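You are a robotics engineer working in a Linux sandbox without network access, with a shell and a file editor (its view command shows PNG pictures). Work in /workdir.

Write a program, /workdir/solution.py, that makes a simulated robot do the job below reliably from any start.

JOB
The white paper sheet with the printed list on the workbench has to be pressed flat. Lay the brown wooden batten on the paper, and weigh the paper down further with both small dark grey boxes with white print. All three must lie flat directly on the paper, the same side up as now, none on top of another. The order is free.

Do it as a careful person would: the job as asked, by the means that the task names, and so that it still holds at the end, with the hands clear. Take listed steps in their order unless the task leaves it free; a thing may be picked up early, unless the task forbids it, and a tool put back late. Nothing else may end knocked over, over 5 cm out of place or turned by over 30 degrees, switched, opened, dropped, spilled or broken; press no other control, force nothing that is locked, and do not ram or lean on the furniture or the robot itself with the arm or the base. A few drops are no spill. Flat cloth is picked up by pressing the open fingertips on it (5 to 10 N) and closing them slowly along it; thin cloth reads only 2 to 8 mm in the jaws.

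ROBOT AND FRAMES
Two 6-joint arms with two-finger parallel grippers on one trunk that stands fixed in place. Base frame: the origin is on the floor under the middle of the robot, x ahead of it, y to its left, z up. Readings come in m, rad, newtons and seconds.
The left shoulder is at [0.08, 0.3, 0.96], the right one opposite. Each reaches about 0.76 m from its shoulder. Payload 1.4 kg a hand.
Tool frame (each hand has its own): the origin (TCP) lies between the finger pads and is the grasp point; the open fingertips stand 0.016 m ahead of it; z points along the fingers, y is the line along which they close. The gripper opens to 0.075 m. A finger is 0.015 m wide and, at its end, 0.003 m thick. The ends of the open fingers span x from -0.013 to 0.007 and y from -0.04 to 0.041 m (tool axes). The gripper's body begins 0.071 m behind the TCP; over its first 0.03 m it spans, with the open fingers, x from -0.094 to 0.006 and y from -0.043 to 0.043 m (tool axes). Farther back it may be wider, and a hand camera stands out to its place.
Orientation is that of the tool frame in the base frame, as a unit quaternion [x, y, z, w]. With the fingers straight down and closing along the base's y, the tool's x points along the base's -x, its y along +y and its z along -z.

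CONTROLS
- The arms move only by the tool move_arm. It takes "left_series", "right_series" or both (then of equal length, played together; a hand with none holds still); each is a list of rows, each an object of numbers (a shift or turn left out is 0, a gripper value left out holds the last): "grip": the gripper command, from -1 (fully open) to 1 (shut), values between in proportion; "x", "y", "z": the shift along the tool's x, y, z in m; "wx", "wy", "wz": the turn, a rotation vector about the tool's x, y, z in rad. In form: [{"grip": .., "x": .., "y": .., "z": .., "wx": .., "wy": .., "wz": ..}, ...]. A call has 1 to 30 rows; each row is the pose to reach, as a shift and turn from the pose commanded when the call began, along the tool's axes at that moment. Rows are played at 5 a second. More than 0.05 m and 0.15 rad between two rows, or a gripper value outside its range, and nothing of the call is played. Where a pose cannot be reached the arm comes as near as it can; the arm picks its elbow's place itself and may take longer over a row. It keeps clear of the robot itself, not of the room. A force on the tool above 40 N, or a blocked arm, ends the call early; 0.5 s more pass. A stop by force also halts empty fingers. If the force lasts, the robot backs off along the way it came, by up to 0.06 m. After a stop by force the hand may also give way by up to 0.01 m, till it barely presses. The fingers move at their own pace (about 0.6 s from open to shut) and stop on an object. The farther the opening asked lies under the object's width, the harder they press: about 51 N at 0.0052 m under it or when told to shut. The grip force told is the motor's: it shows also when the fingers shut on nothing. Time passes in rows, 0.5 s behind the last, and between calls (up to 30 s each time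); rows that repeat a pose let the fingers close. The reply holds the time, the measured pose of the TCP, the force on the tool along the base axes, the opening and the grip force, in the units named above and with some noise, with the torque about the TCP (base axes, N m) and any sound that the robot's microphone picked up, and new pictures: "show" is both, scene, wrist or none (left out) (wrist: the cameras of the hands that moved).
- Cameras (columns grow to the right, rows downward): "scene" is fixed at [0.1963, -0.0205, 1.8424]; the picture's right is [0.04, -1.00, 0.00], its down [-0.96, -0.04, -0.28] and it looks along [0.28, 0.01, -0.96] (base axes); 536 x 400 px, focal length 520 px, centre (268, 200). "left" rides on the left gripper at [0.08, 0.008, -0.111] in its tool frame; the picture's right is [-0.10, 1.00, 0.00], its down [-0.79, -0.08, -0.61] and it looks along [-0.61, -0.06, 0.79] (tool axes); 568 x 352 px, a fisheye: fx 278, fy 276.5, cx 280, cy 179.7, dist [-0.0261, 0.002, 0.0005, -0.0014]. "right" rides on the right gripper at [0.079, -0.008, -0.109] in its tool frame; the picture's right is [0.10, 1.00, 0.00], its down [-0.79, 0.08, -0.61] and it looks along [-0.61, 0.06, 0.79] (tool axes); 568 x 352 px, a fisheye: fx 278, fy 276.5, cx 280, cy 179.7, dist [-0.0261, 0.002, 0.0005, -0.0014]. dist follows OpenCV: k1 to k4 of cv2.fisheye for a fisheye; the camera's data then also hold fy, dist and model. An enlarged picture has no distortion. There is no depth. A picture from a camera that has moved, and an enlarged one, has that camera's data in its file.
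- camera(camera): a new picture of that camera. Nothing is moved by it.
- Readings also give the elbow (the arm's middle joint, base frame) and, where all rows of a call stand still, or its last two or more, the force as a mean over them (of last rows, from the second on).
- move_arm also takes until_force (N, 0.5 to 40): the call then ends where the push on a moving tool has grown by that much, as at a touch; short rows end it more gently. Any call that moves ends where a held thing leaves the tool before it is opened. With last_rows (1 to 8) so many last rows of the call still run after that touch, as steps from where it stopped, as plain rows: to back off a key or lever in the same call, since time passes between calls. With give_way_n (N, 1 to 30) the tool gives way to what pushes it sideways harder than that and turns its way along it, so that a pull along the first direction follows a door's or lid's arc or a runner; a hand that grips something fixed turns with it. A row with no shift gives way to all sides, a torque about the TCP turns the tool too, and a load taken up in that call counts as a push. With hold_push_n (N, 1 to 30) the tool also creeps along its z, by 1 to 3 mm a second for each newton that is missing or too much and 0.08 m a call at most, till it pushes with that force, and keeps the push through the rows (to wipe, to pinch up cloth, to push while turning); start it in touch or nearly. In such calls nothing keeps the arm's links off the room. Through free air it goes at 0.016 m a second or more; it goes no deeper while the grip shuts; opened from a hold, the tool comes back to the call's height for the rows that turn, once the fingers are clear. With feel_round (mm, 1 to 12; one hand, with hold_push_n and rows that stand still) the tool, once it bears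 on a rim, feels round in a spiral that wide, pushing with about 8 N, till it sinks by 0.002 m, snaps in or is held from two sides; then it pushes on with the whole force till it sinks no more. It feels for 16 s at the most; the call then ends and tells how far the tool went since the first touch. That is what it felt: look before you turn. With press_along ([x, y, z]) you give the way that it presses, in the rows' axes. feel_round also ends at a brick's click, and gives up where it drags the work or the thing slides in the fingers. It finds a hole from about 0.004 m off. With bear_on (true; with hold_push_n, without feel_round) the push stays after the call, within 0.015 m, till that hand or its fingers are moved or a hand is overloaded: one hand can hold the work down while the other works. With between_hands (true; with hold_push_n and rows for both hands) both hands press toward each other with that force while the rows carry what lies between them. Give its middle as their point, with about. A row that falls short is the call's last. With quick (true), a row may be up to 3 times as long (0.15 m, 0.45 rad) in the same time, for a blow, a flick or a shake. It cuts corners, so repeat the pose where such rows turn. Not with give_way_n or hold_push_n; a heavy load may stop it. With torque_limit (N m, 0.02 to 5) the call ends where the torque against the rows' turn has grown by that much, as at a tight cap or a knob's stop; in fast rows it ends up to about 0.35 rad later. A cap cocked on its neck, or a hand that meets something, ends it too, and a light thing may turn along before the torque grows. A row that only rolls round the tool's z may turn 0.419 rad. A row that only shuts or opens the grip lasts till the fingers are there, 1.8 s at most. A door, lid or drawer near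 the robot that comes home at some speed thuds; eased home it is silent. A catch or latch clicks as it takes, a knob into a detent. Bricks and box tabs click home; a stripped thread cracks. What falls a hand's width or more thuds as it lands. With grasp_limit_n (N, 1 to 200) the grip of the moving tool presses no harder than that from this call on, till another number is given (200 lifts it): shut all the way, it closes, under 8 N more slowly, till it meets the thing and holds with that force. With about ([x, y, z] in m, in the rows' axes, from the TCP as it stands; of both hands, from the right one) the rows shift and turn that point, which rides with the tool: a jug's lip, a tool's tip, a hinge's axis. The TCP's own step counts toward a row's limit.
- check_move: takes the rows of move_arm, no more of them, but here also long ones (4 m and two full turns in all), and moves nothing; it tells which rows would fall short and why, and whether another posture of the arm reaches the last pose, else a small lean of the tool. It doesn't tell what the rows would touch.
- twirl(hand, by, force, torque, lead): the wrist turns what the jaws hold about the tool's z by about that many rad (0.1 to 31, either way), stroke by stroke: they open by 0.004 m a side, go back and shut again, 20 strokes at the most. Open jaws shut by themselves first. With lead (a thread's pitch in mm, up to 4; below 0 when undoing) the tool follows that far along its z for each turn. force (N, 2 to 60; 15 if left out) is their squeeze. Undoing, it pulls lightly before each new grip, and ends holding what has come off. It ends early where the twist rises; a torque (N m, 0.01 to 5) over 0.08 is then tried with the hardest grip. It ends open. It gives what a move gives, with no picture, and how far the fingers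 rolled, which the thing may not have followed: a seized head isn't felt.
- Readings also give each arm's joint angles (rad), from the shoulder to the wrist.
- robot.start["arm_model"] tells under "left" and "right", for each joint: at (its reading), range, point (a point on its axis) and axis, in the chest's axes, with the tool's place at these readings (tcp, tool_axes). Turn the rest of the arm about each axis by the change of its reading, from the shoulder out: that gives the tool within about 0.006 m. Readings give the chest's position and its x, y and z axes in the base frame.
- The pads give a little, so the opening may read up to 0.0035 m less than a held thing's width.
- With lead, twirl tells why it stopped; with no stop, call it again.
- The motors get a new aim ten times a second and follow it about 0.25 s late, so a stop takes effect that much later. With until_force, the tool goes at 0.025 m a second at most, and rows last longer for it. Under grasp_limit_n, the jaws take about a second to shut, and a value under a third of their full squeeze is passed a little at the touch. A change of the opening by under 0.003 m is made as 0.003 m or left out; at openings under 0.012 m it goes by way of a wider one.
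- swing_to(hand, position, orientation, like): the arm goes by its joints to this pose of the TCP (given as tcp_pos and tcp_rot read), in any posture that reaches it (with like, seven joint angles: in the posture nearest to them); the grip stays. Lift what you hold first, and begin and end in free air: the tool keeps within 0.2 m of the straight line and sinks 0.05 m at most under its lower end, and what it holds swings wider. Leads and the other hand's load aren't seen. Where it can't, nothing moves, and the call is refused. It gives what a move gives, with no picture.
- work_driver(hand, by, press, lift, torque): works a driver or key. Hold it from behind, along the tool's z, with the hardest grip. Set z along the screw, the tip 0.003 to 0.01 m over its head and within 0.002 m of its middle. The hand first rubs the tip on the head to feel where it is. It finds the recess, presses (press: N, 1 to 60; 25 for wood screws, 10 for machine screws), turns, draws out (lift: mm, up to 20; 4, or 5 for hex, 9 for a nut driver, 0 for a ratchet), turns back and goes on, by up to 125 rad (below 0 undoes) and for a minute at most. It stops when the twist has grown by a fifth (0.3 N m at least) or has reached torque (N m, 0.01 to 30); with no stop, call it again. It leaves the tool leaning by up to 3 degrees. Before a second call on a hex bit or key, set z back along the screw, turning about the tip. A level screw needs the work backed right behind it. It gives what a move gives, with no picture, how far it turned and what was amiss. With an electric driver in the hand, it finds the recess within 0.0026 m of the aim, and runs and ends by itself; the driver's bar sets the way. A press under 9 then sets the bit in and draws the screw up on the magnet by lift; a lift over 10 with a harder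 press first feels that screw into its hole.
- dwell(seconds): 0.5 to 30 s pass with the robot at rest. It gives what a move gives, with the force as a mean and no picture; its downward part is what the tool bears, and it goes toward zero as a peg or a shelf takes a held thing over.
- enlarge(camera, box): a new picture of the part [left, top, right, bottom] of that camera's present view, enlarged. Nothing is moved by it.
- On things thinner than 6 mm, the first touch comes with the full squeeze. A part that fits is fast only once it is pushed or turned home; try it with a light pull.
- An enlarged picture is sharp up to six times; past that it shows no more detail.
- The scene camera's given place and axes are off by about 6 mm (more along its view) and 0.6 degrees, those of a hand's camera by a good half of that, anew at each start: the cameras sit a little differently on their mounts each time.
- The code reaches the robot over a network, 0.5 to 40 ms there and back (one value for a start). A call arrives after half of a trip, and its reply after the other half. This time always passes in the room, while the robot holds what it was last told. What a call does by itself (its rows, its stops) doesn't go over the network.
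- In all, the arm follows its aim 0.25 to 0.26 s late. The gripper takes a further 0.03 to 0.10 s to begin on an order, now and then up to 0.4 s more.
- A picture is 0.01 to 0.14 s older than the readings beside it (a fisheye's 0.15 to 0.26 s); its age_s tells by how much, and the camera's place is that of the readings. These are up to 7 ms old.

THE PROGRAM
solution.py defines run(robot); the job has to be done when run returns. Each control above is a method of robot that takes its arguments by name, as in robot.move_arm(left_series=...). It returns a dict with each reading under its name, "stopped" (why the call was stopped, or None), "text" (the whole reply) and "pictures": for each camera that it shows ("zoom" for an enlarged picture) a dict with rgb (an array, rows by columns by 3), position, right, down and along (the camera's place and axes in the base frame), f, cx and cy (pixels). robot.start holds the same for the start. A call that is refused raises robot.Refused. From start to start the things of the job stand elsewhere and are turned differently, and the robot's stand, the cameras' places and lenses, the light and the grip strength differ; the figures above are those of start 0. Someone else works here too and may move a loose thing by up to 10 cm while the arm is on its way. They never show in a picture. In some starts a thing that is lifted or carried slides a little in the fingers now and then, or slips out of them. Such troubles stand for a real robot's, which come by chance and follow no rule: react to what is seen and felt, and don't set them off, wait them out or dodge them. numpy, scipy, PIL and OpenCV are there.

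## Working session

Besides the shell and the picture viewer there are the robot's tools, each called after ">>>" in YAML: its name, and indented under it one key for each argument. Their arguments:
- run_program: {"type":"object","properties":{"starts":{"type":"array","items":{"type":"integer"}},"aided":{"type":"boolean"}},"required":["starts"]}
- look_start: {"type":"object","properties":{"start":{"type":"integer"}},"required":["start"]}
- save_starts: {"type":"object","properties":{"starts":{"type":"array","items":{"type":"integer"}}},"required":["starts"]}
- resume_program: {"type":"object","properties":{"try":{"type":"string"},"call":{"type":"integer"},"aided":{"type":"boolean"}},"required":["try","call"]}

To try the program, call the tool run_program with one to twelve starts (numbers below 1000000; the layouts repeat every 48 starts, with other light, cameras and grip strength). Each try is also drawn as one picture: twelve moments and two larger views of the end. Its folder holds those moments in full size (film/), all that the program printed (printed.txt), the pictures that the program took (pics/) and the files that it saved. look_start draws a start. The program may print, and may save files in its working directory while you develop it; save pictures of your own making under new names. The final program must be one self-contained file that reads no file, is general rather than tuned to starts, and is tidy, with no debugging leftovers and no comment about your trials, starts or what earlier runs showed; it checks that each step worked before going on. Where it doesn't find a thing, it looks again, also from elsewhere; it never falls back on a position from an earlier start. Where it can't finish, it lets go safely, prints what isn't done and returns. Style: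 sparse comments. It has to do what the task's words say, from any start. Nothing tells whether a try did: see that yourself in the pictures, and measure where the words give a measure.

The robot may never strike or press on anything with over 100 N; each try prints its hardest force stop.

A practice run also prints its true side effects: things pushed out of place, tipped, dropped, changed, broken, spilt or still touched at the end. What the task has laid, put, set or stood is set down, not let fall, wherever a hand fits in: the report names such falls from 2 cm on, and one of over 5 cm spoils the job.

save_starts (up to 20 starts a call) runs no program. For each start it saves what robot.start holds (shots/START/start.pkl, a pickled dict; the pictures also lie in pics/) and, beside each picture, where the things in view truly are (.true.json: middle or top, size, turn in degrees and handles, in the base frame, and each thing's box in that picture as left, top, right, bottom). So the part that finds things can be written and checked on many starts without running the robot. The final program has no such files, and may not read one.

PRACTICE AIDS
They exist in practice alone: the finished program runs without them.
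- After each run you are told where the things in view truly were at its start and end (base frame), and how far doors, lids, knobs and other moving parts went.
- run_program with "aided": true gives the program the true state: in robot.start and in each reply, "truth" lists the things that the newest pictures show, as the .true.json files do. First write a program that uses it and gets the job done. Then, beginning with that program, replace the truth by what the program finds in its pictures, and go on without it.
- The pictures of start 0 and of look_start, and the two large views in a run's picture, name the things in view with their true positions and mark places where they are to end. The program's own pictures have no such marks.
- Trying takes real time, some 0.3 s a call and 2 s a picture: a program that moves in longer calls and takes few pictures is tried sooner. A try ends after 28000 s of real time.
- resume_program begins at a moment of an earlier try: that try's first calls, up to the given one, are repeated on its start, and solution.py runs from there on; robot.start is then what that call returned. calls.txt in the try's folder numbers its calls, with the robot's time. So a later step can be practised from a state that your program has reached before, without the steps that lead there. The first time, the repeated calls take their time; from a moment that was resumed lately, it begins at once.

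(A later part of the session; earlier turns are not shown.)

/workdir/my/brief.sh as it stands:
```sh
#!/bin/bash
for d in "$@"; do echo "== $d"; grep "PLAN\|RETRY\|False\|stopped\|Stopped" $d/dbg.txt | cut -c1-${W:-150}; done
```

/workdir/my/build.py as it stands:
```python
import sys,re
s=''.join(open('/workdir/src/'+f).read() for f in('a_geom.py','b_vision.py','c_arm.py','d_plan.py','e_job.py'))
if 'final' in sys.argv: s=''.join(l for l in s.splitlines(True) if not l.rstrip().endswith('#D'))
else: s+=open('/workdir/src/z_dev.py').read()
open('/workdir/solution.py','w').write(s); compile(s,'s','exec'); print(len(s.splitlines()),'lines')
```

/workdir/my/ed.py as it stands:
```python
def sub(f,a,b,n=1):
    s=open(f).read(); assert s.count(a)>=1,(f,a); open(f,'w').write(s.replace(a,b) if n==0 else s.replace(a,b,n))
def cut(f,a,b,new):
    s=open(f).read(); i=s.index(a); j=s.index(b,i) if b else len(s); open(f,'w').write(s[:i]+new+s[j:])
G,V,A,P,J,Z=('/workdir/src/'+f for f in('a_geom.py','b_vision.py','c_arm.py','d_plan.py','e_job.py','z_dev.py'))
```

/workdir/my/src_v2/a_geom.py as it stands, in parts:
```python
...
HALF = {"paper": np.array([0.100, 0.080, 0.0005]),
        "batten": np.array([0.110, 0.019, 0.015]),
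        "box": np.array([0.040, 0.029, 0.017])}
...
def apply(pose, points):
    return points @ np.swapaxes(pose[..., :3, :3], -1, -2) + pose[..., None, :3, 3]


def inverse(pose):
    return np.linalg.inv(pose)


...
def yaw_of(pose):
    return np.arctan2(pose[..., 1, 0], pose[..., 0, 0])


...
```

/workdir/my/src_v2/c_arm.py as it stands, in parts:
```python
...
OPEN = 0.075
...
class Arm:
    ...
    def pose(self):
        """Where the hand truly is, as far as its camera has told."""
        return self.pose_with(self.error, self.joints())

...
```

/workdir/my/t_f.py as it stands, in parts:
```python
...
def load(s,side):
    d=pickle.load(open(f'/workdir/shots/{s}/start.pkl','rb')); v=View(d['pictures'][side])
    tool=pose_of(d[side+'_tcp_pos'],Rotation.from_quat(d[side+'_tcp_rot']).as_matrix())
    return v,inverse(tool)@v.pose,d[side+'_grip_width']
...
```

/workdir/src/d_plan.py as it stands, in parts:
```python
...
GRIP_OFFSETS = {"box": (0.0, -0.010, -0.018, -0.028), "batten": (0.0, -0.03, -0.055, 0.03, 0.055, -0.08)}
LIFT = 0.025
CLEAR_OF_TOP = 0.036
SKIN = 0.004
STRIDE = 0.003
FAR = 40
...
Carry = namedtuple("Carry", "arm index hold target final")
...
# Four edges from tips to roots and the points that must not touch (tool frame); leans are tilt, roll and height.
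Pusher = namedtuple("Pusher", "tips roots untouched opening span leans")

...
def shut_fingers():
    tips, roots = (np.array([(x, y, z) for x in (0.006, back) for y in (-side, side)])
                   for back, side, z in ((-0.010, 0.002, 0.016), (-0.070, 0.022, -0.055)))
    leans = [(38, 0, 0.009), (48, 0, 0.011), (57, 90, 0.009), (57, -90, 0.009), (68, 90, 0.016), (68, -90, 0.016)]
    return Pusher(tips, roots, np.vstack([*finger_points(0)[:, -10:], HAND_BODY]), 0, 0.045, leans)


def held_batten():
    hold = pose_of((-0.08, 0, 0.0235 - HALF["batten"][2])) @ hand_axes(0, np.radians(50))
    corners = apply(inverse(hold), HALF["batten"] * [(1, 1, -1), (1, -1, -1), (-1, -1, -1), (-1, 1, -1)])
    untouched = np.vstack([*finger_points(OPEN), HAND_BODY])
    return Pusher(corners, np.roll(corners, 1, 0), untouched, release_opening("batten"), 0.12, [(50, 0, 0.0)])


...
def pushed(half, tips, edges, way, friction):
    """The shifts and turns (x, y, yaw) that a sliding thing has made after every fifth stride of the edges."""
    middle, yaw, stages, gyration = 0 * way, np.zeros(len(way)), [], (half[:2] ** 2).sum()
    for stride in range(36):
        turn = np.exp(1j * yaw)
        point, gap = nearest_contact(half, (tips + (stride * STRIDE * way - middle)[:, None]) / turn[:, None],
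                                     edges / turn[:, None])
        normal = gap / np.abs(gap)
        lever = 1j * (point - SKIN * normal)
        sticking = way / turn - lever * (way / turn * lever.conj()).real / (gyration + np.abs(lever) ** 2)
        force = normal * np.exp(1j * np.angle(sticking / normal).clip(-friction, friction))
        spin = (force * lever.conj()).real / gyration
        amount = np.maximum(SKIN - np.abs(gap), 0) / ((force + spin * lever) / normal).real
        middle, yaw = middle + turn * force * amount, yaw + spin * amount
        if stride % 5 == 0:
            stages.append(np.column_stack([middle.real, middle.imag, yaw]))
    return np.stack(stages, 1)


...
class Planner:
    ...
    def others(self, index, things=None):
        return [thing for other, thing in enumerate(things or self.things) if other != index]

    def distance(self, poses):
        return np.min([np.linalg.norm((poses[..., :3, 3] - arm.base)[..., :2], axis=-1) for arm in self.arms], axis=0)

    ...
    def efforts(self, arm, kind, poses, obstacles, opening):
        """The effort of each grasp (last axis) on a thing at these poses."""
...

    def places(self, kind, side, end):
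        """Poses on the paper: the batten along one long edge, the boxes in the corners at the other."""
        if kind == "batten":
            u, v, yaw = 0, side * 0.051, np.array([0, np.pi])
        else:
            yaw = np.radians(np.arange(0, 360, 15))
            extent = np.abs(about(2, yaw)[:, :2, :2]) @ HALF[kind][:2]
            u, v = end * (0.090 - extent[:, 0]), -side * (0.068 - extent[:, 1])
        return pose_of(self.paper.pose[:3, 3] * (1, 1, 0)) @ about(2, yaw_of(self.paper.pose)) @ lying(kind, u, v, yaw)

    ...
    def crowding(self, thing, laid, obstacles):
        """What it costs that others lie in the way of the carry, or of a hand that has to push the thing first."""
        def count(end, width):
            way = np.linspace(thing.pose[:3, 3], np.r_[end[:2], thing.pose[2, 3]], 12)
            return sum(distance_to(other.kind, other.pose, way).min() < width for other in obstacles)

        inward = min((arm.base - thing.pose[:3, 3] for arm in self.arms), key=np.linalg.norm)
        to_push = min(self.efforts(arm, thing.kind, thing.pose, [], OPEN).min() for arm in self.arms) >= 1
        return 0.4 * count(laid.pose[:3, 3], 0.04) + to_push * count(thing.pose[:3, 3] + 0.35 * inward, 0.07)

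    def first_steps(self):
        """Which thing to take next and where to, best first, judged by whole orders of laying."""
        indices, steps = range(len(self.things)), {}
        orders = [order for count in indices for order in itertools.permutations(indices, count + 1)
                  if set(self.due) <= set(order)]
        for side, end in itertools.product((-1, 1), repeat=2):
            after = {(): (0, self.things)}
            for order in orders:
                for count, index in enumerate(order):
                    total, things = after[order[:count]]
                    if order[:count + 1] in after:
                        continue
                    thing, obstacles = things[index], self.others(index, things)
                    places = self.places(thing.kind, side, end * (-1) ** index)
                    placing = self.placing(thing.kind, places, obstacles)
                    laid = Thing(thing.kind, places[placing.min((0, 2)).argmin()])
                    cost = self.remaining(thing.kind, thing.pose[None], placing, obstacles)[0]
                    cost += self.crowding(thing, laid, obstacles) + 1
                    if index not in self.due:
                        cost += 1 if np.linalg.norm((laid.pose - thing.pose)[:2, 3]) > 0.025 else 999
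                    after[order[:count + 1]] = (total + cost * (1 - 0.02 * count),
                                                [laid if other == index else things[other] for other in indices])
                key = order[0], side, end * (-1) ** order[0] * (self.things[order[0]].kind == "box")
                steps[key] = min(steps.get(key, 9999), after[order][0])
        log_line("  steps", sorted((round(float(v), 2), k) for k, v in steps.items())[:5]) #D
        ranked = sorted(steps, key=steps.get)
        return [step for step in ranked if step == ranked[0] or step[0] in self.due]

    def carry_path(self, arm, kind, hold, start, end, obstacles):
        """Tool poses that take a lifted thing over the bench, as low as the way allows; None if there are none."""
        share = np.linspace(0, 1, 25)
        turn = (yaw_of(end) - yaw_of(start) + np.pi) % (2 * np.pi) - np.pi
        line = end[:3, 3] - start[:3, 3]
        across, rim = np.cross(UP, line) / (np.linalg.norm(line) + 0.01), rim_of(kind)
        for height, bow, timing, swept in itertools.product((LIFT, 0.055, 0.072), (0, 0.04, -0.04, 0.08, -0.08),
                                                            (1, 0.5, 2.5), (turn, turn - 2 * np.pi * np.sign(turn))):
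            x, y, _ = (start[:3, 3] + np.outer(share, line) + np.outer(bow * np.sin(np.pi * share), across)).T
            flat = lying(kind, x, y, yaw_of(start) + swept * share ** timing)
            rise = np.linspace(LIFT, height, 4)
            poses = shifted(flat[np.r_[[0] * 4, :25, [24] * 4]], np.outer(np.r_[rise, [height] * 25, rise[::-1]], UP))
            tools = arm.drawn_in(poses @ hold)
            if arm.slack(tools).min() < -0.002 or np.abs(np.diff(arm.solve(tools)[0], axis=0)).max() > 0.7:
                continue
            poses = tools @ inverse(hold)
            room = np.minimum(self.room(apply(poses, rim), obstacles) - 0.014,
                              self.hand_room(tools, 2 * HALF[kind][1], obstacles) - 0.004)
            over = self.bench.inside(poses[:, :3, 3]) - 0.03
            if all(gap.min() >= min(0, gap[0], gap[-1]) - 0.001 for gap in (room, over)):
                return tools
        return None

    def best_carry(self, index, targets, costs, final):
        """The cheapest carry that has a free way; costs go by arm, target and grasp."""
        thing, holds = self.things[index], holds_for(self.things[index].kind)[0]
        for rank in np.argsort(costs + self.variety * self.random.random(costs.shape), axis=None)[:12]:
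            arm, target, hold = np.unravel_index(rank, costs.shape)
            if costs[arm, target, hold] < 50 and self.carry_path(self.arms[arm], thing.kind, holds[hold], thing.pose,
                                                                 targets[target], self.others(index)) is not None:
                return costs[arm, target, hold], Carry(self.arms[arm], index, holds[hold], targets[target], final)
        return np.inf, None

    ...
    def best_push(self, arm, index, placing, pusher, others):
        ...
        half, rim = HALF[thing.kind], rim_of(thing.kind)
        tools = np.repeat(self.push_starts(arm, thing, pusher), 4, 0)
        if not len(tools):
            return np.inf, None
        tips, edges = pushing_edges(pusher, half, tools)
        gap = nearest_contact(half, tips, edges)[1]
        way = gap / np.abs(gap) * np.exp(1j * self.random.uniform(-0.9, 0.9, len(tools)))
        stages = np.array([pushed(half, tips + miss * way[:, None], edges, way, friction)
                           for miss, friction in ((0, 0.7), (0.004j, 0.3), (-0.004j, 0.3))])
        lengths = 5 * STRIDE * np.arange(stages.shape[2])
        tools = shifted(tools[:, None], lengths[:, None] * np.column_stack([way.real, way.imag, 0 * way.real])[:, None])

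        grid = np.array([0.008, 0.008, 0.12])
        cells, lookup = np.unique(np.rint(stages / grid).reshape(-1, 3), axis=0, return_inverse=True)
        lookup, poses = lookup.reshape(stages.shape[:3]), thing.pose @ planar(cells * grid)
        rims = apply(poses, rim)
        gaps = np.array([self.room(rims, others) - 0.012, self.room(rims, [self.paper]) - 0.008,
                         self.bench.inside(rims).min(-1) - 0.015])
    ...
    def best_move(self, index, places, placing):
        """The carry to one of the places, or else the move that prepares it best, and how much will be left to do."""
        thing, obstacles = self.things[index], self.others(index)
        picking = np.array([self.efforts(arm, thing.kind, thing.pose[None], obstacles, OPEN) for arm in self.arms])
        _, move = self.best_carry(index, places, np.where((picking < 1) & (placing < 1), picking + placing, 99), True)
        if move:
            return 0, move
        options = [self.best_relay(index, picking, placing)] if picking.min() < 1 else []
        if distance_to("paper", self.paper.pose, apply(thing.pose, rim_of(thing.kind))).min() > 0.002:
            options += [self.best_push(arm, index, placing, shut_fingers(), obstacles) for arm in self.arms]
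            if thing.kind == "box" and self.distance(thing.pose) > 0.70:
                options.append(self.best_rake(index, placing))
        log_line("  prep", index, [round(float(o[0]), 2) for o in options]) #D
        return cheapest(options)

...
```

```bash
cd /workdir/my; (V=1 K=7 OMP_NUM_THREADS=1 python3 t_plan.py p0.png 36 12 > p0.txt &  V=1 K=6 OMP_NUM_THREADS=1 python3 t_plan.py p1.png 39 45 > p1.txt; wait); cut -c1-170 p0.txt p1.txt; python3 - <<'E'
import cv2,numpy as np
a=np.hstack([cv2.imread(f)[:,:640] for f in('p0.png','p1.png')]); a=np.vstack([a[:,:640],a[:,640:]]); cv2.imwrite('t.png',cv2.resize(a,None,fx=2,fy=2,interpolation=cv2.INTER_NEAREST))
E
```

```text
  steps [(10.56, (0, -1, -1)), (10.97, (2, -1, 0)), (11.26, (0, 1, -1)), (11.31, (0, -1, 1)), (11.57, (1, 1, 1))]
  loss 0 -1 -1 -1.399944970721602
  steps [(12.16, (0, -1, 1)), (12.34, (0, 1, -1)), (13.88, (0, 1, 1)), (112.59, (1, 1, 1)), (116.59, (2, 1, 0))]
  loss 0 -1 1 -1.7615300011908976
  steps [(9.8, (2, -1, 0)), (11.06, (1, -1, -1)), (11.62, (0, -1, -1)), (12.46, (0, 1, -1)), (13.28, (1, 1, -1))]
  loss 2 -1 0 -2.2280714426978685
  steps [(7.93, (1, -1, -1)), (9.78, (0, -1, -1)), (116.52, (2, 1, 0)), (117.07, (1, -1, 1)), (117.37, (1, 1, -1))]
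  prep 1 [6.87, inf, 6.85]
  loss 1 -1 -1 -0.8807669864309975
  steps [(8.43, (2, -1, 0)), (9.74, (0, -1, -1)), (11.28, (0, 1, -1)), (11.48, (1, -1, -1)), (11.64, (0, 1, 1))]
  loss 2 -1 0 -1.951383748832698
  steps [(6.41, (1, -1, -1)), (8.14, (0, -1, -1)), (115.03, (2, 1, 0)), (117.32, (1, -1, 1)), (117.62, (1, 1, -1))]
  prep 1 [5.96, inf, 5.95]
  loss 1 -1 -1 -0.2627319140711053
  steps [(8.91, (2, -1, 0)), (10.21, (0, -1, -1)), (10.37, (0, 1, -1)), (11.16, (1, -1, -1)), (12.11, (0, 1, 1))]
  loss 2 -1 0 -2.0176622374878965
36 C0r45 C0l50 C2r55 Ra1l50 C2l50^ Ra1l50 C2l50^ LOOP 15s
  steps [(10.56, (2, -1, 0)), (10.58, (0, -1, -1)), (10.66, (1, -1, 1)), (10.7, (1, -1, -1)), (11.03, (0, 1, -1))]
  loss 2 -1 0 -1.7489773723434183
  steps [(9.2, (1, -1, 1)), (9.24, (1, -1, -1)), (9.38, (0, -1, -1)), (10.54, (0, -1, 1)), (10.94, (2, 1, 0))]
  prep 1 [5.58, inf, 4.95]
  loss 1 -1 1 -1.595851383968929
  steps [(7.43, (2, 1, 0)), (8.28, (0, 1, -1)), (8.6, (1, 1, 1)), (8.68, (1, 1, -1)), (8.85, (2, -1, 0))]
  loss 2 1 0 -1.3982743154377693
  steps [(6.36, (1, 1, 1)), (7.22, (0, 1, -1)), (7.96, (1, 1, -1)), (9.23, (0, 1, 1)), (9.77, (2, -1, 0))]
  prep 1 [3.86, inf, 3.03]
  loss 1 1 1 -1.1260859474970786
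  steps [(6.84, (2, -1, 0)), (7.14, (0, -1, -1)), (8.0, (1, 1, -1)), (8.31, (1, -1, -1)), (110.77, (0, 1, -1))]
  loss 2 -1 0 -1.6667085810241997
  steps [(5.08, (1, -1, 1)), (5.12, (1, -1, -1)), (5.41, (0, -1, -1)), (5.53, (0, -1, 1)), (111.18, (1, 1, 1))]
  loss 1 -1 1 -2.425979877762792
  steps [(2.91, (0, -1, -1)), (5.03, (1, -1, -1)), (106.41, (0, 1, -1)), (106.63, (0, 1, 1)), (106.85, (0, -1, 1))]
  prep 0 [1.26, inf, 2.36]
  loss 0 -1 -1 -1.4505928476695527
12 C2r50 Ra1l50 C2l45 Ra1l50 C2l50 C1l55 RELAY0r50 LOOP 21s
  steps [(7.43, (2, 1, 0)), (8.22, (0, 1, -1)), (8.48, (0, -1, -1)), (8.56, (2, -1, 0)), (9.77, (0, -1, 1))]
  loss 2 1 0 -1.3982743154377693
  steps [(6.36, (0, 1, -1)), (6.48, (1, 1, 1)), (7.68, (1, 1, -1)), (7.98, (0, 1, 1)), (9.48, (2, -1, 0))]
  loss 0 1 -1 -1.5837152798237981
  steps [(7.67, (0, 1, 1)), (112.52, (1, 1, 1)), (112.75, (2, -1, 0)), (115.32, (0, -1, -1)), (115.66, (1, 1, -1))]
  loss 0 1 1 -1.5060756907663457
  steps [(5.48, (1, 1, -1)), (7.29, (0, 1, -1)), (113.01, (2, -1, 0)), (115.49, (0, -1, -1)), (115.71, (1, 1, 1))]
  prep 2 [1.44]
  prep 1 [5.08, 4.99, 4.73]
  loss 1 1 -1 -0.5515024331978295
  steps [(6.43, (2, 1, 0)), (112.04, (2, -1, 0)), (117.01, (1, 1, 1)), (216.4, (0, 1, -1)), (217.94, (0, -1, 1))]
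  loss 2 1 0 -1.2572036866451677
  steps [(5.48, (1, 1, -1)), (7.29, (0, 1, -1)), (113.01, (2, -1, 0)), (115.49, (0, -1, -1)), (115.71, (1, 1, 1))]
  prep 2 [1.4]
  prep 1 [5.06, 4.99, 4.76]
  loss 1 1 -1 -0.5197114903572284
39 C2l45 C0r50 C0l50 RELAY2l39 C2l39 RELAY2l45^ LOOP 19s
  steps [(11.94, (1, -1, -1)), (11.95, (1, 1, -1)), (11.96, (1, -1, 1)), (11.98, (1, 1, 1)), (12.46, (2, 1, 0))]
  prep 1 [4.85, inf, 5.65]
  loss 1 -1 -1 -2.871203539075686
  steps [(9.15, (1, -1, -1)), (9.15, (1, -1, 1)), (9.16, (1, 1, -1)), (9.16, (1, 1, 1)), (9.69, (2, 1, 0))]
  prep 1 [4.02, inf, 3.98]
  loss 1 -1 1 -0.9464681714698748
  steps [(7.64, (2, 1, 0)), (8.24, (1, 1, -1)), (8.99, (0, 1, -1)), (12.12, (1, -1, -1)), (113.36, (0, -1, -1))]
  loss 2 1 0 -1.3982743154377693
  steps [(6.58, (1, 1, -1)), (6.58, (1, 1, 1)), (7.93, (0, 1, -1)), (7.93, (0, 1, 1)), (114.34, (2, -1, 0))]
  prep 1 [2.56, 3.54, 2.98]
  loss 1 1 1 -0.999990718065473
  steps [(4.51, (0, 1, -1)), (4.51, (1, 1, -1)), (4.51, (1, 1, 1)), (4.9, (0, 1, 1)), (8.14, (2, -1, 0))]
  loss 0 1 -1 -2.4580190690725496
  steps [(2.3, (1, 1, 1)), (4.78, (0, 1, 1)), (107.2, (1, 1, -1)), (107.24, (1, -1, 1)), (107.67, (1, -1, -1))]
  loss 1 1 1 -2.4976114237101292
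45 Pu1l68 Ra1l50 C2l45 Pu1l68 C0l55 C1l55 LOOP 18s
```

View /workdir/my/t.png

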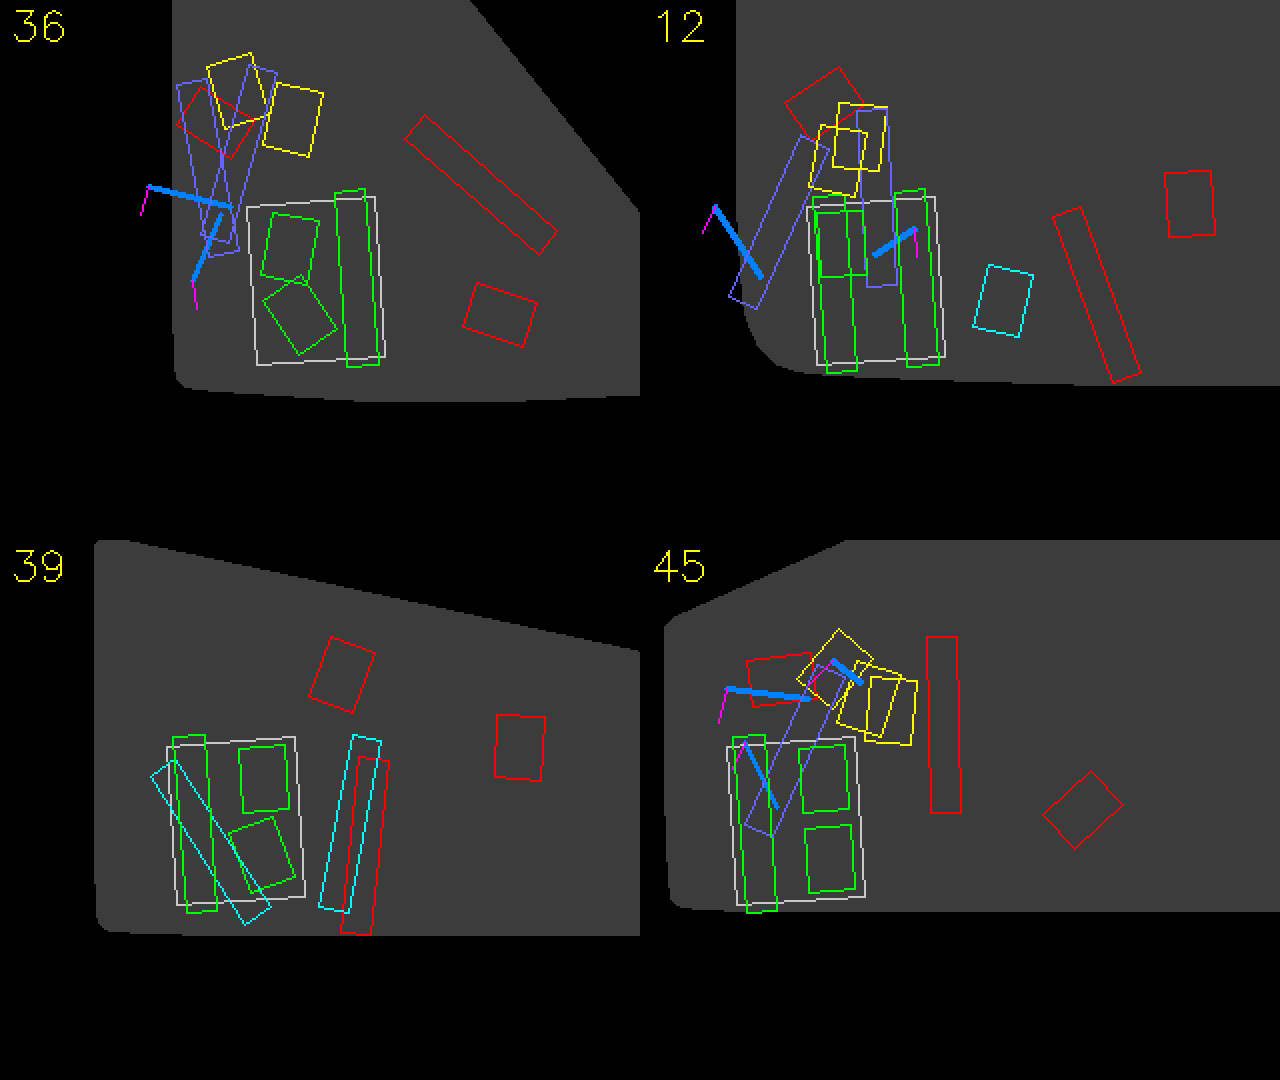

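```bash
cd /workdir/my; cat > /tmp/e.py <<'E'
from ed import *
sub(P,'"tips roots untouched opening span leans"','"tips roots untouched opening span leans frictions"')
sub(P,'0, 0.045, leans)','0, 0.045, leans, (0.7, 0.3, 0.3))')
sub(P,'0.12, [(50, 0, 0.0)])','0.12, [(50, 0, 0)], (0.8, 0.6, 0.6))')
sub(P,'((0, 0.7), (0.004j, 0.3), (-0.004j, 0.3))','zip((0, 0.004j, -0.004j), pusher.frictions)')
sub(P,'''        ranked = sorted(steps, key=steps.get)
        return [step for step in ranked if step == ranked[0] or step[0] in self.due]
''','''        ranked = sorted(steps, key=steps.get)
        urgent = [next(step for step in ranked if step[0] == index) for index in self.due if self.far(index)]
        return urgent + [step for step in ranked if step not in urgent and (step == ranked[0] or step[0] in self.due)]
''')
sub(P,'''    def places(self''','''    def beyond_grasp(self, thing):
        return min(self.efforts(arm, thing.kind, thing.pose, [], OPEN).min() for arm in self.arms) >= 1

    def far(self, index):
        thing = self.things[index]
        return thing.kind == "box" and self.distance(thing.pose) > 0.70 and self.beyond_grasp(thing)

    def places(self''')
sub(P,'''        to_push = min(self.efforts(arm, thing.kind, thing.pose, [], OPEN).min() for arm in self.arms) >= 1
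        return 0.4 * count(laid.pose[:3, 3], 0.04) + to_push * count(''','''        return 0.4 * count(laid.pose[:3, 3], 0.04) + self.beyond_grasp(thing) * count(''')
sub(P,'if thing.kind == "box" and self.distance(thing.pose) > 0.70:\n                options','if self.far(index):\n                options')
sub(P,'def carry_path(self, arm, kind, hold, start, end, obstacles):','def carry_path(self, arm, kind, hold, start, end, obstacles, heights=HEIGHTS):')
sub(P,'''itertools.product((LIFT, 0.055, 0.072), (0, 0.04, -0.04, 0.08, -0.08),
                                                            (1, 0.5, 2.5)''','''itertools.product(heights, (0, 0.04, -0.04, 0.08, -0.08),
                                                            (1, 0.5, 2.5)''')
sub(P,'LIFT = 0.025\n','LIFT = 0.025\nHEIGHTS = (LIFT, 0.048, 0.07)\n')
cut(P,'        for rank in np.argsort(costs + self.variety','        return np.inf, None','''        ranks = np.argsort(costs + self.variety * self.random.random(costs.shape), axis=None)[:16]
        for height, rank in itertools.product(HEIGHTS, ranks):
            arm, target, hold = np.unravel_index(rank, costs.shape)
            if costs[arm, target, hold] < 50 and self.carry_path(self.arms[arm], thing.kind, holds[hold], thing.pose,
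                                                                 targets[target], self.others(index), [height]) is not None:
                return costs[arm, target, hold], Carry(self.arms[arm], index, holds[hold], targets[target], final)
''')
sub(P,'The cheapest carry that has a free way','The lowest and cheapest carry that has a free way')
E
PYTHONPATH=. python3 /tmp/e.py; (OMP_NUM_THREADS=1 python3 t_plan.py p0.png 12 36 &  OMP_NUM_THREADS=1 python3 t_plan.py p1.png 39 45; wait); cd ..; python3 my/build.py
```

```text
39 Ra1l50 C2l45 C1l55 C0r50 10s
12 RELAY2r33 Ra1l50 Ra1l50 C2l45 C1l55 RELAY0r50 C0l45^ 28s
45 Pu1l68 Ra1l50 Ra1l50 Pu1l57 Ra1l50 C2l39 C1l55 C0l55 27s
36 RELAY2r50 Ra1l50 RELAY2l50 Ra1r50 C2r50 Pu1l57 Pu1l68 Pu1l57 Ra1l50 Ra1l50 C0r39 C2l50 C1l55^ 46s
1411 lines
```

>>> run_program:
  starts: [12,39]
  aided: true

```text
start 12: the program ran to its end; ended at 727 s after 281 calls; force stops 0; side effects: rough stick on the floor; rough stick was dropped, not set down; rough batten was let fall 85 cm into its place; picture: runs/017_start12/film.png
truly, at the start (base frame, m): rough batten middle [0.581, -0.146, 0.895], turned -160.0 degrees; punch list middle [0.598, 0.13, 0.881], its own corners [[0.493, 0.203, 0.88], [0.504, 0.043, 0.88], [0.703, 0.057, 0.88], [0.692, 0.217, 0.88]], 100% lying open; one-inch brad box middle [0.695, -0.262, 0.897], turned 4.0 degrees; one-inch brad box middle [0.82, 0.194, 0.897], turned 124.0 degrees; moisture meter button middle [0.692, -0.551, 0.909], slid to -0.0 (shut 0.0, open 0.003); moisture meter middle [0.712, -0.551, 0.893], turned -90.0 degrees; laser measure button middle [0.706, -0.62, 0.911], slid to -0.0 (shut 0.0, open 0.003)
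truly, at the end (base frame, m): rough batten middle [0.558, 0.468, 0.015], turned 94.0 degrees; punch list middle [0.598, 0.13, 0.881], its own corners [[0.493, 0.202, 0.88], [0.504, 0.043, 0.88], [0.703, 0.057, 0.88], [0.692, 0.216, 0.88]], 100% lying open; one-inch brad box middle [0.695, -0.262, 0.897], turned 4.0 degrees; one-inch brad box middle [0.789, 0.226, 0.897], turned 166.0 degrees; screwdriver middle [0.56, -0.78, 0.892], turned -90.0 degrees
truly, parts that move: moisture meter button slides from 0 (shut) to 3 (open) mm: -0 at the start, -0 to -0 on the way, -0 at the end; laser measure button slides from 0 (shut) to 3 (open) mm: -0 at the start, -0 to -0 on the way, -0 at the end; radio volume knob turns from 0 (shut) to 240 (open) degrees: 0 at the start, 0 to 0 on the way, 0 at the end; radio tuning knob turns from 0 (shut) to 240 (open) degrees: 60 at the start, 60 to 60 on the way, 60 at the end
Trying anew: the batten is not where it was
Trying anew: the batten is not where it was
Trying anew: the batten is not where it was
Trying anew: the batten is not where it was
Trying anew: the batten is not where it was
Not done: a box does not lie on the paper; a box does not lie on the paper; a batten does not lie on the paper.

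start 39: the program ran to its end; ended at 557 s after 225 calls; force stops 0; side effects: none; picture: runs/017_start39/film.png
truly, at the start (base frame, m): rough batten middle [0.567, -0.032, 0.895], turned 174.0 degrees; punch list middle [0.598, 0.13, 0.881], its own corners [[0.493, 0.203, 0.88], [0.504, 0.043, 0.88], [0.703, 0.057, 0.88], [0.692, 0.217, 0.88]], 100% lying open; one-inch brad box middle [0.691, -0.224, 0.897], turned 177.0 degrees; one-inch brad box middle [0.781, -0.002, 0.897], turned 160.0 degrees; moisture meter button middle [0.692, -0.521, 0.909], slid to -0.0 (shut 0.0, open 0.003); moisture meter middle [0.712, -0.521, 0.893], turned -90.0 degrees; laser measure button middle [0.706, -0.62, 0.911], slid to -0.0 (shut 0.0, open 0.003)
truly, at the end (base frame, m): rough batten middle [0.595, 0.18, 0.895], turned -176.0 degrees; punch list middle [0.598, 0.13, 0.88], its own corners [[0.493, 0.204, 0.88], [0.504, 0.044, 0.88], [0.703, 0.057, 0.88], [0.693, 0.216, 0.88]], 100% lying open; one-inch brad box middle [0.547, 0.091, 0.897], turned -176.0 degrees; one-inch brad box middle [0.646, 0.092, 0.897], turned -177.0 degrees; moisture meter button middle [0.692, -0.521, 0.909], slid to -0.0 (shut 0.0, open 0.003); moisture meter middle [0.712, -0.521, 0.893], turned -90.0 degrees
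truly, parts that move: moisture meter button slides from 0 (shut) to 3 (open) mm: -0 at the start, -0 to -0 on the way, -0 at the end; laser measure button slides from 0 (shut) to 3 (open) mm: -0 at the start, -0 to -0 on the way, -0 at the end; radio volume knob turns from 0 (shut) to 240 (open) degrees: 0 at the start, 0 to 0 on the way, 0 at the end; radio tuning knob turns from 0 (shut) to 240 (open) degrees: 60 at the start, 60 to 60 on the way, 60 at the end; radio aerial turns from 0 (shut) to 90 (open) degrees: -0 at the start, -0 to -0 on the way, -0 at the end
Trying anew: stopped in row 7 (left hand): the held thing left the tool; the commanded pose is now the measured one
Trying anew: stopped in row 13 (left hand): the held thing left the tool; the commanded pose is now the measured one
Trying anew: stopped in row 6 (left hand): the held thing left the tool; the commanded pose is now the measured one
Trying anew: stopped in row 6 (right hand): the held thing left the tool; the commanded pose is now the measured one
Trying anew: the box is not where it was
The batten and both boxes lie on the paper.
```

```bash
cd /workdir; my/brief.sh runs/017_* | grep -v "False.*\[0. 0. 0.\]$" | grep -v "^stopped"; grep -h "at start\|at end" runs/017_*/dbg.txt | paste - -
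```

```text
== runs/017_start12
RETRY the batten is not where it was
PLAN 15 RELAY off 30 batten right tilt 50 slack 127 (586,-158,21) -> (595,-104,154) got (600,-238,22)
PLAN 20 RELAY off 30 batten right tilt 50 slack 117 (600,-238,22) -> (611,-131,155) got (608,-130,155)
PLAN 45 RAKE tip 97+18j way 106 len 105 box left tilt 50 slack 60 (823,183,125) -> (799,127,167) got (829,153,126)
PLAN 69 RAKE tip 103-22j way 83 len 105 box left tilt 50 slack 24 (829,153,126) -> (783,115,170) got (813,120,161)
PLAN 94 RAKE tip 45+68j way -46 len 105 box left tilt 50 slack 37 (813,120,161) -> (765,201,168) got (817,170,166)
PLAN 117 RAKE tip 38+79j way -60 len 105 box left tilt 50 slack 27 (817,170,166) -> (773,251,179) got (818,230,177)
PLAN 140 RAKE tip -41+81j way -129 len 90 box left tilt 50 slack 23 (818,230,177) -> (762,183,163) got (801,190,163)
PLAN 164 RAKE tip 21+76j way -50 len 90 box left tilt 50 slack 35 (801,190,163) -> (763,252,176) got (801,236,178)
PLAN 189 RAKE tip -35+87j way -145 len 75 box left tilt 50 slack 25 (801,236,178) -> (753,202,0) got (792,215,167)
RETRY the batten is not where it was
PLAN 220 RAKE tip 46-61j way 87 len 45 box left tilt 50 slack 46 (792,215,167) -> (762,187,165) got (792,215,167)
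RETRY the batten is not where it was
PLAN 233 RAKE tip 51-63j way 89 len 45 box left tilt 50 slack 48 (792,215,167) -> (762,188,164) got (792,215,167)
RETRY the batten is not where it was
PLAN 249 RAKE tip 33-62j way 79 len 45 box left tilt 50 slack 36 (792,215,167) -> (765,189,165) got (792,215,167)
RETRY the batten is not where it was
PLAN 265 RAKE tip 44-76j way 51 len 60 box left tilt 50 slack 24 (792,215,167) -> (751,191,159) got (792,215,167)
== runs/017_start39
RETRY stopped in row 7 (left hand): the held thing left the tool; the commanded pose is now the measured one
PLAN 15 RAKE tip 81-61j way 89 len 105 box left tilt 50 slack 44 (765,-2,160) -> (680,-70,159) got (765,-3,160)
RETRY stopped in row 13 (left hand): the held thing left the tool; the commanded pose is now the measured one
PLAN 31 RAKE tip 61-60j way 72 len 105 box left tilt 50 slack 23 (765,-3,160) -> (683,-69,158) got (765,-3,160)
PLAN 50 RAKE tip 72-67j way 75 len 105 box left tilt 50 slack 28 (765,-2,160) -> (677,-61,155) got (730,-76,160)
PLAN 73 RAKE tip 85-61j way 71 len 105 box left tilt 50 slack 46 (730,-76,160) -> (649,-141,157) got (698,-147,160)
RETRY stopped in row 6 (left hand): the held thing left the tool; the commanded pose is now the measured one
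PLAN 98 CARRY off 55 batten left tilt 50 slack 31 (615,-64,159) -> (576,181,4) got (612,-63,159)
PLAN 112 CARRY off 55 batten left tilt 50 slack 34 (612,-63,159) -> (576,181,4) got (579,181,4)
RETRY stopped in row 6 (right hand): the held thing left the tool; the commanded pose is now the measured one
PLAN 131 CARRY off 18 box right tilt 55 slack 11 (697,-149,162) -> (533,88,4) got (694,-150,163)
   look v40 False err [-22.39  -1.99   2.57] [-2.34  0.33  0.68] change [0. 0. 0.] [-0. -0. -0.] [44. 32.  0.  5.] [74. 86.  0.  7.]
RETRY the box is not where it was
PLAN 146 CARRY off 18 box right tilt 55 slack 10 (694,-150,163) -> (533,88,4) got (694,-150,163)
PLAN 159 RELAY off 28 box right tilt 55 slack 17 (695,-149,163) -> (534,-30,6) got (530,-29,7)
PLAN 181 CARRY off 10 box left tilt 50 slack 36 (530,-29,7) -> (632,95,4) got (628,92,4)
PLAN 203 CARRY off 10 box right tilt 50 slack 38 (677,-227,177) -> (533,88,4) got (528,90,4)
  at start [-1.48  0.33 -2.25]	  at end [-1.84  4.04 -1.64]
  at start [1.16 0.33 1.12]	  at end [-2.43  5.72  0.71]
  at start [-1.45  1.09 -2.57]	  at end [-2.99 -7.32  1.66]
  at start [-0.09 -0.15 -3.61]	  at end [-3.39 -6.92 -0.6 ]
  at start [-0.24  1.35  0.58]	  at end [-0.8   7.6   3.75]
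  at start [-1.25 -1.44  2.04]	  at end [-1.84 -5.02  4.78]
  at start [-0.14  1.55  0.84]	  at end [-1.9   7.4   1.35]
  at start [-1.15  0.6   1.39]	  at end [ 2.96  2.36 -0.66]
  at start [ 0.5  -0.   -0.57]	  at end [ 0.94  3.98 -1.47]
```

View /workdir/runs/017_start12/film.png

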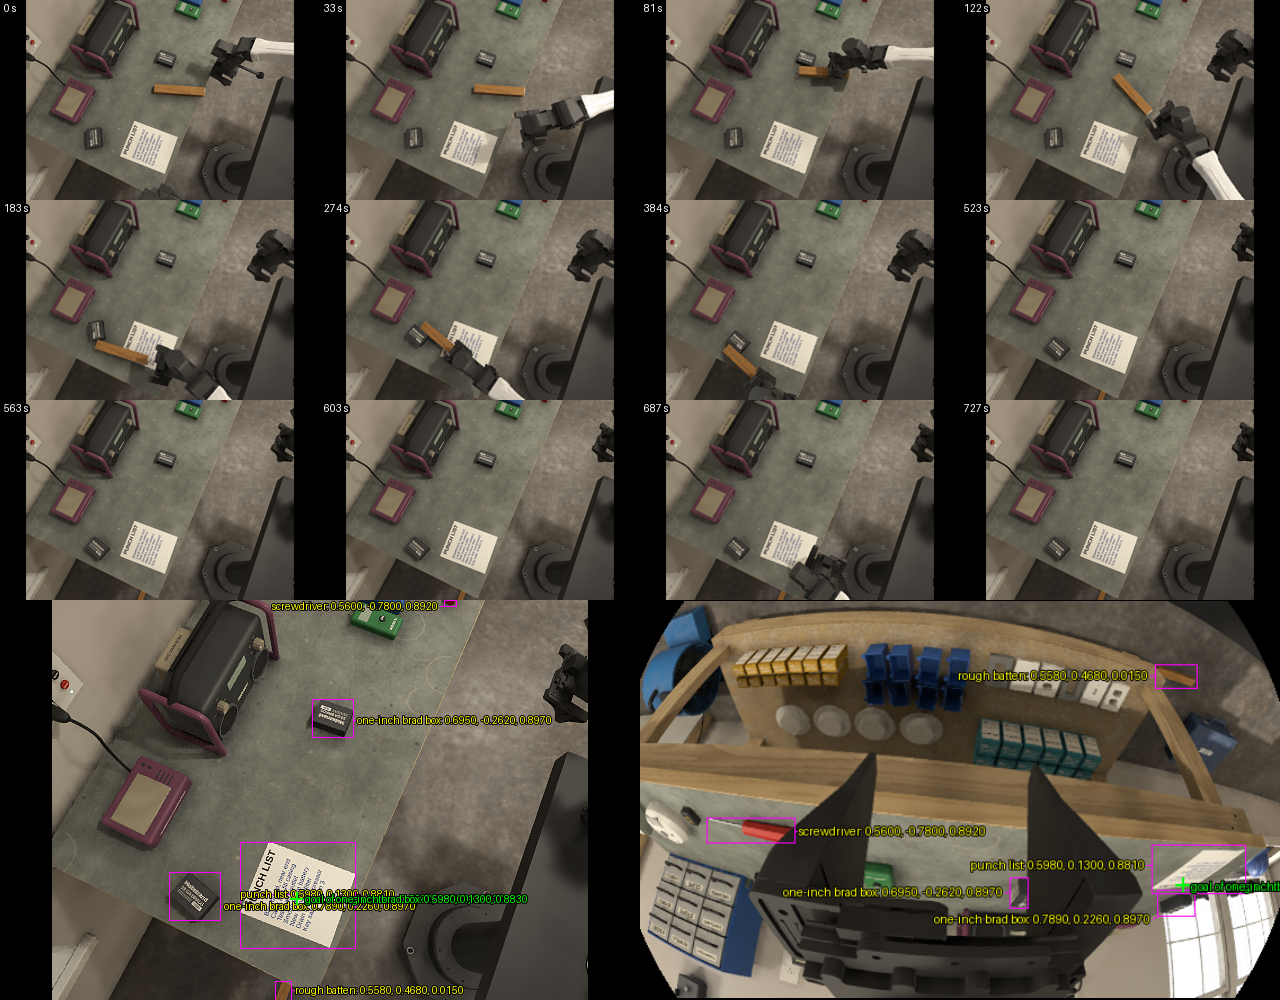

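```bash
cd /workdir/my; cat > t_cal.py <<'E'
from lib import *
R=[]
for d in sys.argv[1:]:
    log,fits=pickle.load(open(d+'/log.pkl','rb')); prev=None
    for f in fits:
        if 'push' not in f or not f['real'] or (prev is not None and np.allclose(prev,f['real'][0])) or bool(f.get('rake'))!=bool(os.environ.get('RAKE')): continue
        prev=f['real'][0]
        start,endp=f['real']
        got=inverse(f['before'])@f['after']; g=np.r_[got[:2,3],(yaw_of(got)+np.pi/2)%np.pi-np.pi/2]
        tp=np.array([[0,0,.016]])
        w=(f['before'][:3,:3].T@(apply(endp,tp)-apply(start,tp))[0])[:2]@(1,1j)
        R.append((d[-11:],f['kind'],f['push'],w,g))
def pred(k,p,w,fr):
    st=pushed(HALF[k],p[1][None],p[2][None],np.array([w/abs(w)]),fr)[0]
    return np.array([np.interp(abs(w),np.arange(8)*.015,c) for c in st.T])
sc=np.array([1000,1000,57.3]); F=(0.0,.1,.2,.3,.45,.6,.8)
print(F,[round(float(np.mean([np.abs((pred(k,p,w,fr)-g)*sc).sum() for n,k,p,w,g in R])),1) for fr in F])
for n,k,p,w,g in R: print(n,k,g*sc,*[pred(k,p,w,fr)*sc for fr in (.1,.3,.6)])
E
RAKE=1 python3 t_cal.py ../runs/017_*; grep -n "plan RAKE" -A32 ../runs/017_start12/dbg.txt | sed -n 1,34p | grep -v truth | cut -c1-200
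```

```text
(0.0, 0.1, 0.2, 0.3, 0.45, 0.6, 0.8) [66.2, 63.2, 60.9, 60.3, 61.8, 61.5, 55.8]
017_start12 box [-28.53  12.44   1.92] [-32.72  15.57  -0.9 ] [-34.85  33.16  14.11] [-28.12  48.95  41.24]
017_start12 box [-17.28  32.7   34.47] [-22.41  41.85  31.97] [-13.51  44.28  38.39] [-2.11 52.71 42.95]
017_start12 box [ 12.93 -48.63   5.5 ] [ 13.61 -61.11   6.3 ] [ 26.49 -59.58   7.07] [ 58.32 -54.79   5.87]
017_start12 box [ 12.91 -58.65  11.09] [ 68.39 -30.38 -15.95] [ 63.23 -43.1  -19.33] [ 69.05 -57.64  10.86]
017_start12 box [-15.2  -40.83 -14.43] [  7.89 -42.97 -21.85] [  6.48 -45.28 -25.85] [-50.73 -45.09  -9.18]
017_start12 box [ 13.23 -44.11  15.38] [ 47.11 -23.84  -6.86] [ 44.67 -33.51  -4.02] [ 50.85 -45.76  10.1 ]
017_start12 box [ -8.81 -21.1  -11.59] [ -8.35 -28.12 -10.41] [-14.35 -27.32  -8.44] [-35.94 -28.61  -0.28]
017_start39 box [ 8.8  81.19  0.19] [88.16 40.9  28.56] [75.47 63.13 36.3 ] [102.67  74.25  -0.35]
017_start39 box [ 5.93 78.25 -0.11] [93.17 42.54 28.22] [82.97 63.27 35.02] [88.23 82.08 -1.43]
88:plan RAKE tip 97+18j way 106 len 105 box left tilt 50 slack 60 (823,183,125) -> (799,127,167) call 45
89-     mv 47 122.7 [ 0.94  1.32 -3.42] dq [-0.16  0.27  0.23 -0.23 -0.01 -0.2 ] trim [-0.16  0.02 -0.1   0.13 -0.11  0.03] F [-1.3, 2.3, 1.3] 0.0751
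90-   mount left [ 1.73  0.84 -1.3  -1.21  0.27  0.25] [0.99]
91-   look v14 True err [ 6.69 -4.04 -8.61] [3.63 0.63 0.92] change [ 1.77  0.24 -1.99] [ 0.93 -0.11  0.08] [33. 40. 75. 82.] [42. 44. 75. 82.]
93-     mv 49 126.1 [-1.15  1.54 -4.04] dq [-0.06  0.17  0.26  0.2  -0.13 -0.18] trim [-0.14 -0.07 -0.23  0.02 -0.05  0.12] F [-4.4, 3.6, 0.1] 0.0751
94-   mount left [ 1.64  0.8  -1.06 -1.12  0.27  0.22] [0.95]
95-   look v15 True err [ 4.82 -5.78 -8.94] [3.65 0.65 0.71] change [-1.42 -1.93  0.2 ] [ 0.06 -0.04 -0.21] [23. 41. 69. 63.] [34. 46. 69. 66.]
97-     mv 51 130.7 [-0.3   0.03  1.23] dq [-0.06 -0.16 -0.02  0.18 -0.25  0.08] trim [-0.11  0.01 -0.22 -0.07  0.08  0.08] F [-0.9, -1.7, 0.9] 0.0751
98-  at grasp [-0.76 -0.09 -1.01] z 1.2252109883790219
99-     mv 53 135.6 [ -1.69   2.87 -10.24] dq [-0.14  0.63  0.42  0.32 -0.2  -0.15] trim [-0.04 -0.29 -0.42 -0.22  0.17  0.15] F [0.3, -0.4, -3.9] 0.0377
100-   in hand [ 2.44  0.05 -1.31] [0.04 0.25 0.  ] [40.03] [41.03]
101-   look v16 True err [  3.01  -6.23 -11.62] [3.66 0.82 0.5 ] change [-1.47 -0.22 -2.17] [ 0.04  0.1  -0.2 ] [21. 32. 54.] [21. 34. 55.]
103-  carry height 48.00000000000002
104-     mv 55 143.7 [-1.44 -1.35  2.79] dq [ 0.1   0.01 -1.04  1.63 -0.15 -0.02] trim [-0.09 -0.29  0.06 -0.97  0.24  0.16] F [-1.0, -1.1, 0.7] 0.0377
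105-   in hand [ 0.84 -0.03 -0.53] [-0.11  0.38 -0.02] [30.57] [41.13]
106-   look v17 True err [  2.47 -12.64  -7.61] [1.91 2.93 0.39] change [ 1.21 -2.57  3.8 ] [-0.59  0.24 -0.13] [ 0. 23. 75.] [ 0. 38. 86.]
108-  over place [-1.61 -4.42 30.8 ] [-0.6   1.24 -0.16]
109-     mv 57 146.8 [-0.87  0.49  0.69] dq [ 0.04  0.1  -0.65  1.07  0.4   0.38] trim [-0.11 -0.34  0.38 -1.5   0.04 -0.02] F [0.1, 0.2, 0.9] 0.0377
110-   in hand [ 0.25  0.02 -0.24] [ 0.03  0.02 -0.07] [26.27] [41.13]
111-   look v18 True err [  1.73 -12.5   -7.27] [1.87 3.   0.29] change [-0.48  0.14  0.34] [-0.02  0.06 -0.12] [ 0. 26. 84.] [ 0. 38. 94.]
113-  over place [-2.07  0.31 12.92] [-0.08  0.53  0.51]
114-     mv 59 149.4 [-1.48  0.33 -2.25] dq [-0.01 -0.19  0.79 -0.52  0.04  0.01] trim [-0.11 -0.25 -0.02 -1.24  0.02 -0.03] F [-1.3, -0.2, -0.2] 0.0377
115-  at start [-1.48  0.33 -2.25]
116-     mv 60 156.0 [ 2.06  8.6  -1.64] dq [-0.61  0.41 -0.35  0.28  1.18  0.56] trim [-0.11 -0.25 -0.02 -1.24  0.02 -0.03] F [5.7, -0.4, -2.4] 0.0377
117-  at end [-1.84  4.04 -1.64]
118-     mv 61 157.2 [-2.08  4.87 -2.9 ] dq [-0.28 -0.18  0.81 -0.24  0.57  0.2 ] trim [-0.11 -0.25 -0.02 -1.24  0.02 -0.03] F [-5.0, 1.2, -0.7] 0.0377
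119-     mv 62 158.4 [-0.89  2.2   2.46] dq [-0.04 -0.29 -0.24  0.81  0.58  0.16] trim [-0.11 -0.25 -0.02 -1.24  0.02 -0.03] F [-0.4, 0.6, 1.2] 0.0377
120-     mv 63 159.6 [-0.1   2.88  1.33] dq [-0.11 -0.19  0.03  0.17  0.62  0.16] trim [-0.11 -0.25 -0.02 -1.24  0.02 -0.03] F [-5.6, 1.0, 0.7] 0.0377
--
```

```bash
cd /workdir/my; cat > /tmp/e.py <<'E'
from ed import *
sub(P,'STRIDE = 0.003','STRIDE = 0.0015')
sub(P,'range(36)','range(71)')
sub(P,'stride % 5 ==','stride % 10 ==')
sub(P,'every fifth stride','every tenth stride')
sub(P,'lengths = 5 * STRIDE','lengths = 10 * STRIDE')
E
PYTHONPATH=. python3 /tmp/e.py; RAKE=1 python3 t_cal.py ../runs/017_*; python3 t_cal.py ../runs/016_*
```

```text
(0.0, 0.1, 0.2, 0.3, 0.45, 0.6, 0.8) [14.1, 13.4, 16.8, 24.8, 35.2, 46.5, 51.4]
017_start12 box [-28.53  12.44   1.92] [-32.71  15.94  -0.88] [-35.48  34.27  15.2 ] [-28.04  48.86  41.48]
017_start12 box [-17.28  32.7   34.47] [-22.37  41.77  32.12] [-13.56  44.33  38.23] [-2.12 52.76 42.71]
017_start12 box [ 12.93 -48.63   5.5 ] [ 13.83 -61.09   6.45] [ 26.72 -59.38   6.67] [ 50.21 -56.47   7.33]
017_start12 box [ 12.91 -58.65  11.09] [ 21.36 -68.18  12.14] [ 32.11 -65.64  11.07] [ 53.21 -61.34  11.68]
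017_start12 box [-15.2  -40.83 -14.43] [-17.66 -50.34 -14.15] [-28.42 -47.42 -13.86] [-50.67 -45.02  -9.31]
017_start12 box [ 13.23 -44.11  15.38] [ 18.22 -51.17  14.33] [ 29.08 -48.24  13.12] [ 50.79 -45.68  10.24]
017_start12 box [ -8.81 -21.1  -11.59] [ -8.47 -28.09 -10.7 ] [-14.55 -27.24  -8.74] [-37.9  -29.1    0.53]
017_start39 box [ 8.8  81.19  0.19] [10.29 86.86 -5.21] [20.48 86.11 -5.92] [29.18 84.9  -5.1 ]
017_start39 box [ 5.93 78.25 -0.11] [11.09 86.27 -1.2 ] [26.3 85.7 -2.2] [37.   85.12 -2.57]
(0.0, 0.1, 0.2, 0.3, 0.45, 0.6, 0.8) [21.4, 18.9, 21.5, 24.2, 25.4, 25.8, 25.8]
016_start10 box [74.46 45.29 19.15] [71.65 39.3  19.59] [71.6  40.59 18.35] [71.6  40.59 18.35]
016_start10 box [-31.01  44.61  41.4 ] [-24.02  51.02  40.14] [-17.8   55.06  42.78] [-15.01  57.09  44.43]
016_start16 box [ 44.64  41.   -14.75] [ 42.17  40.   -16.47] [ 35.32  42.92 -27.61] [ 35.32  42.92 -27.61]
016_start16 box [-21.98  67.    24.2 ] [-20.08  65.38  19.18] [-12.43  68.03  19.11] [-12.33  68.08  19.17]
016_start24 batten [-32.33  30.27  17.97] [-18.97  35.25  16.14] [-20.25  35.12  16.01] [-21.6   35.    15.86]
016_start24 batten [-18.48  59.98  26.43] [-7.01 72.39 18.36] [-2.55 73.75 18.52] [-2.43 73.79 18.53]
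016_start26 box [-39.69  29.17  10.93] [-36.31  18.93   5.36] [-41.19  51.19  36.69] [-41.19  51.19  36.69]
016_start26 box [-27.68  39.6   36.12] [-21.84  41.39  31.87] [-14.73  43.31  36.66] [-13.48  43.95  37.36]
016_start33 box [ 50.34  44.63 -25.28] [39.85 29.95 -7.77] [ 37.46  49.48 -36.1 ] [ 36.63  49.74 -37.2 ]
016_start33 box [ 16.13  32.04 -28.61] [ 12.11  35.11 -26.21] [  6.08  37.78 -28.04] [  4.02  38.91 -28.56]
016_start37 box [-28.62  26.55   4.47] [-28.96  19.58  -0.16] [-28.01  21.83   3.64] [-28.01  21.83   3.64]
016_start37 box [-65.64  10.21   4.31] [-70.82  15.54   4.83] [-69.78  15.56  15.5 ] [-71.31  19.67  16.41]
016_start37 box [-59.51  40.17  -6.63] [-61.74  50.31  11.07] [-62.25  49.2   13.75] [-62.5   48.57  17.23]
016_start37 box [-27.25  35.89  34.09] [-22.2   38.63  28.21] [-14.76  40.11  33.89] [-13.89  40.5   34.4 ]
016_start42 box [-21.62  26.72  18.19] [-31.04  48.95  38.1 ] [-26.15  53.89  44.86] [-25.36  54.37  45.29]
016_start42 box [-31.24  32.76  16.85] [-22.03  35.25  16.98] [-22.54  35.62  15.97] [-24.14  36.01  14.45]
```

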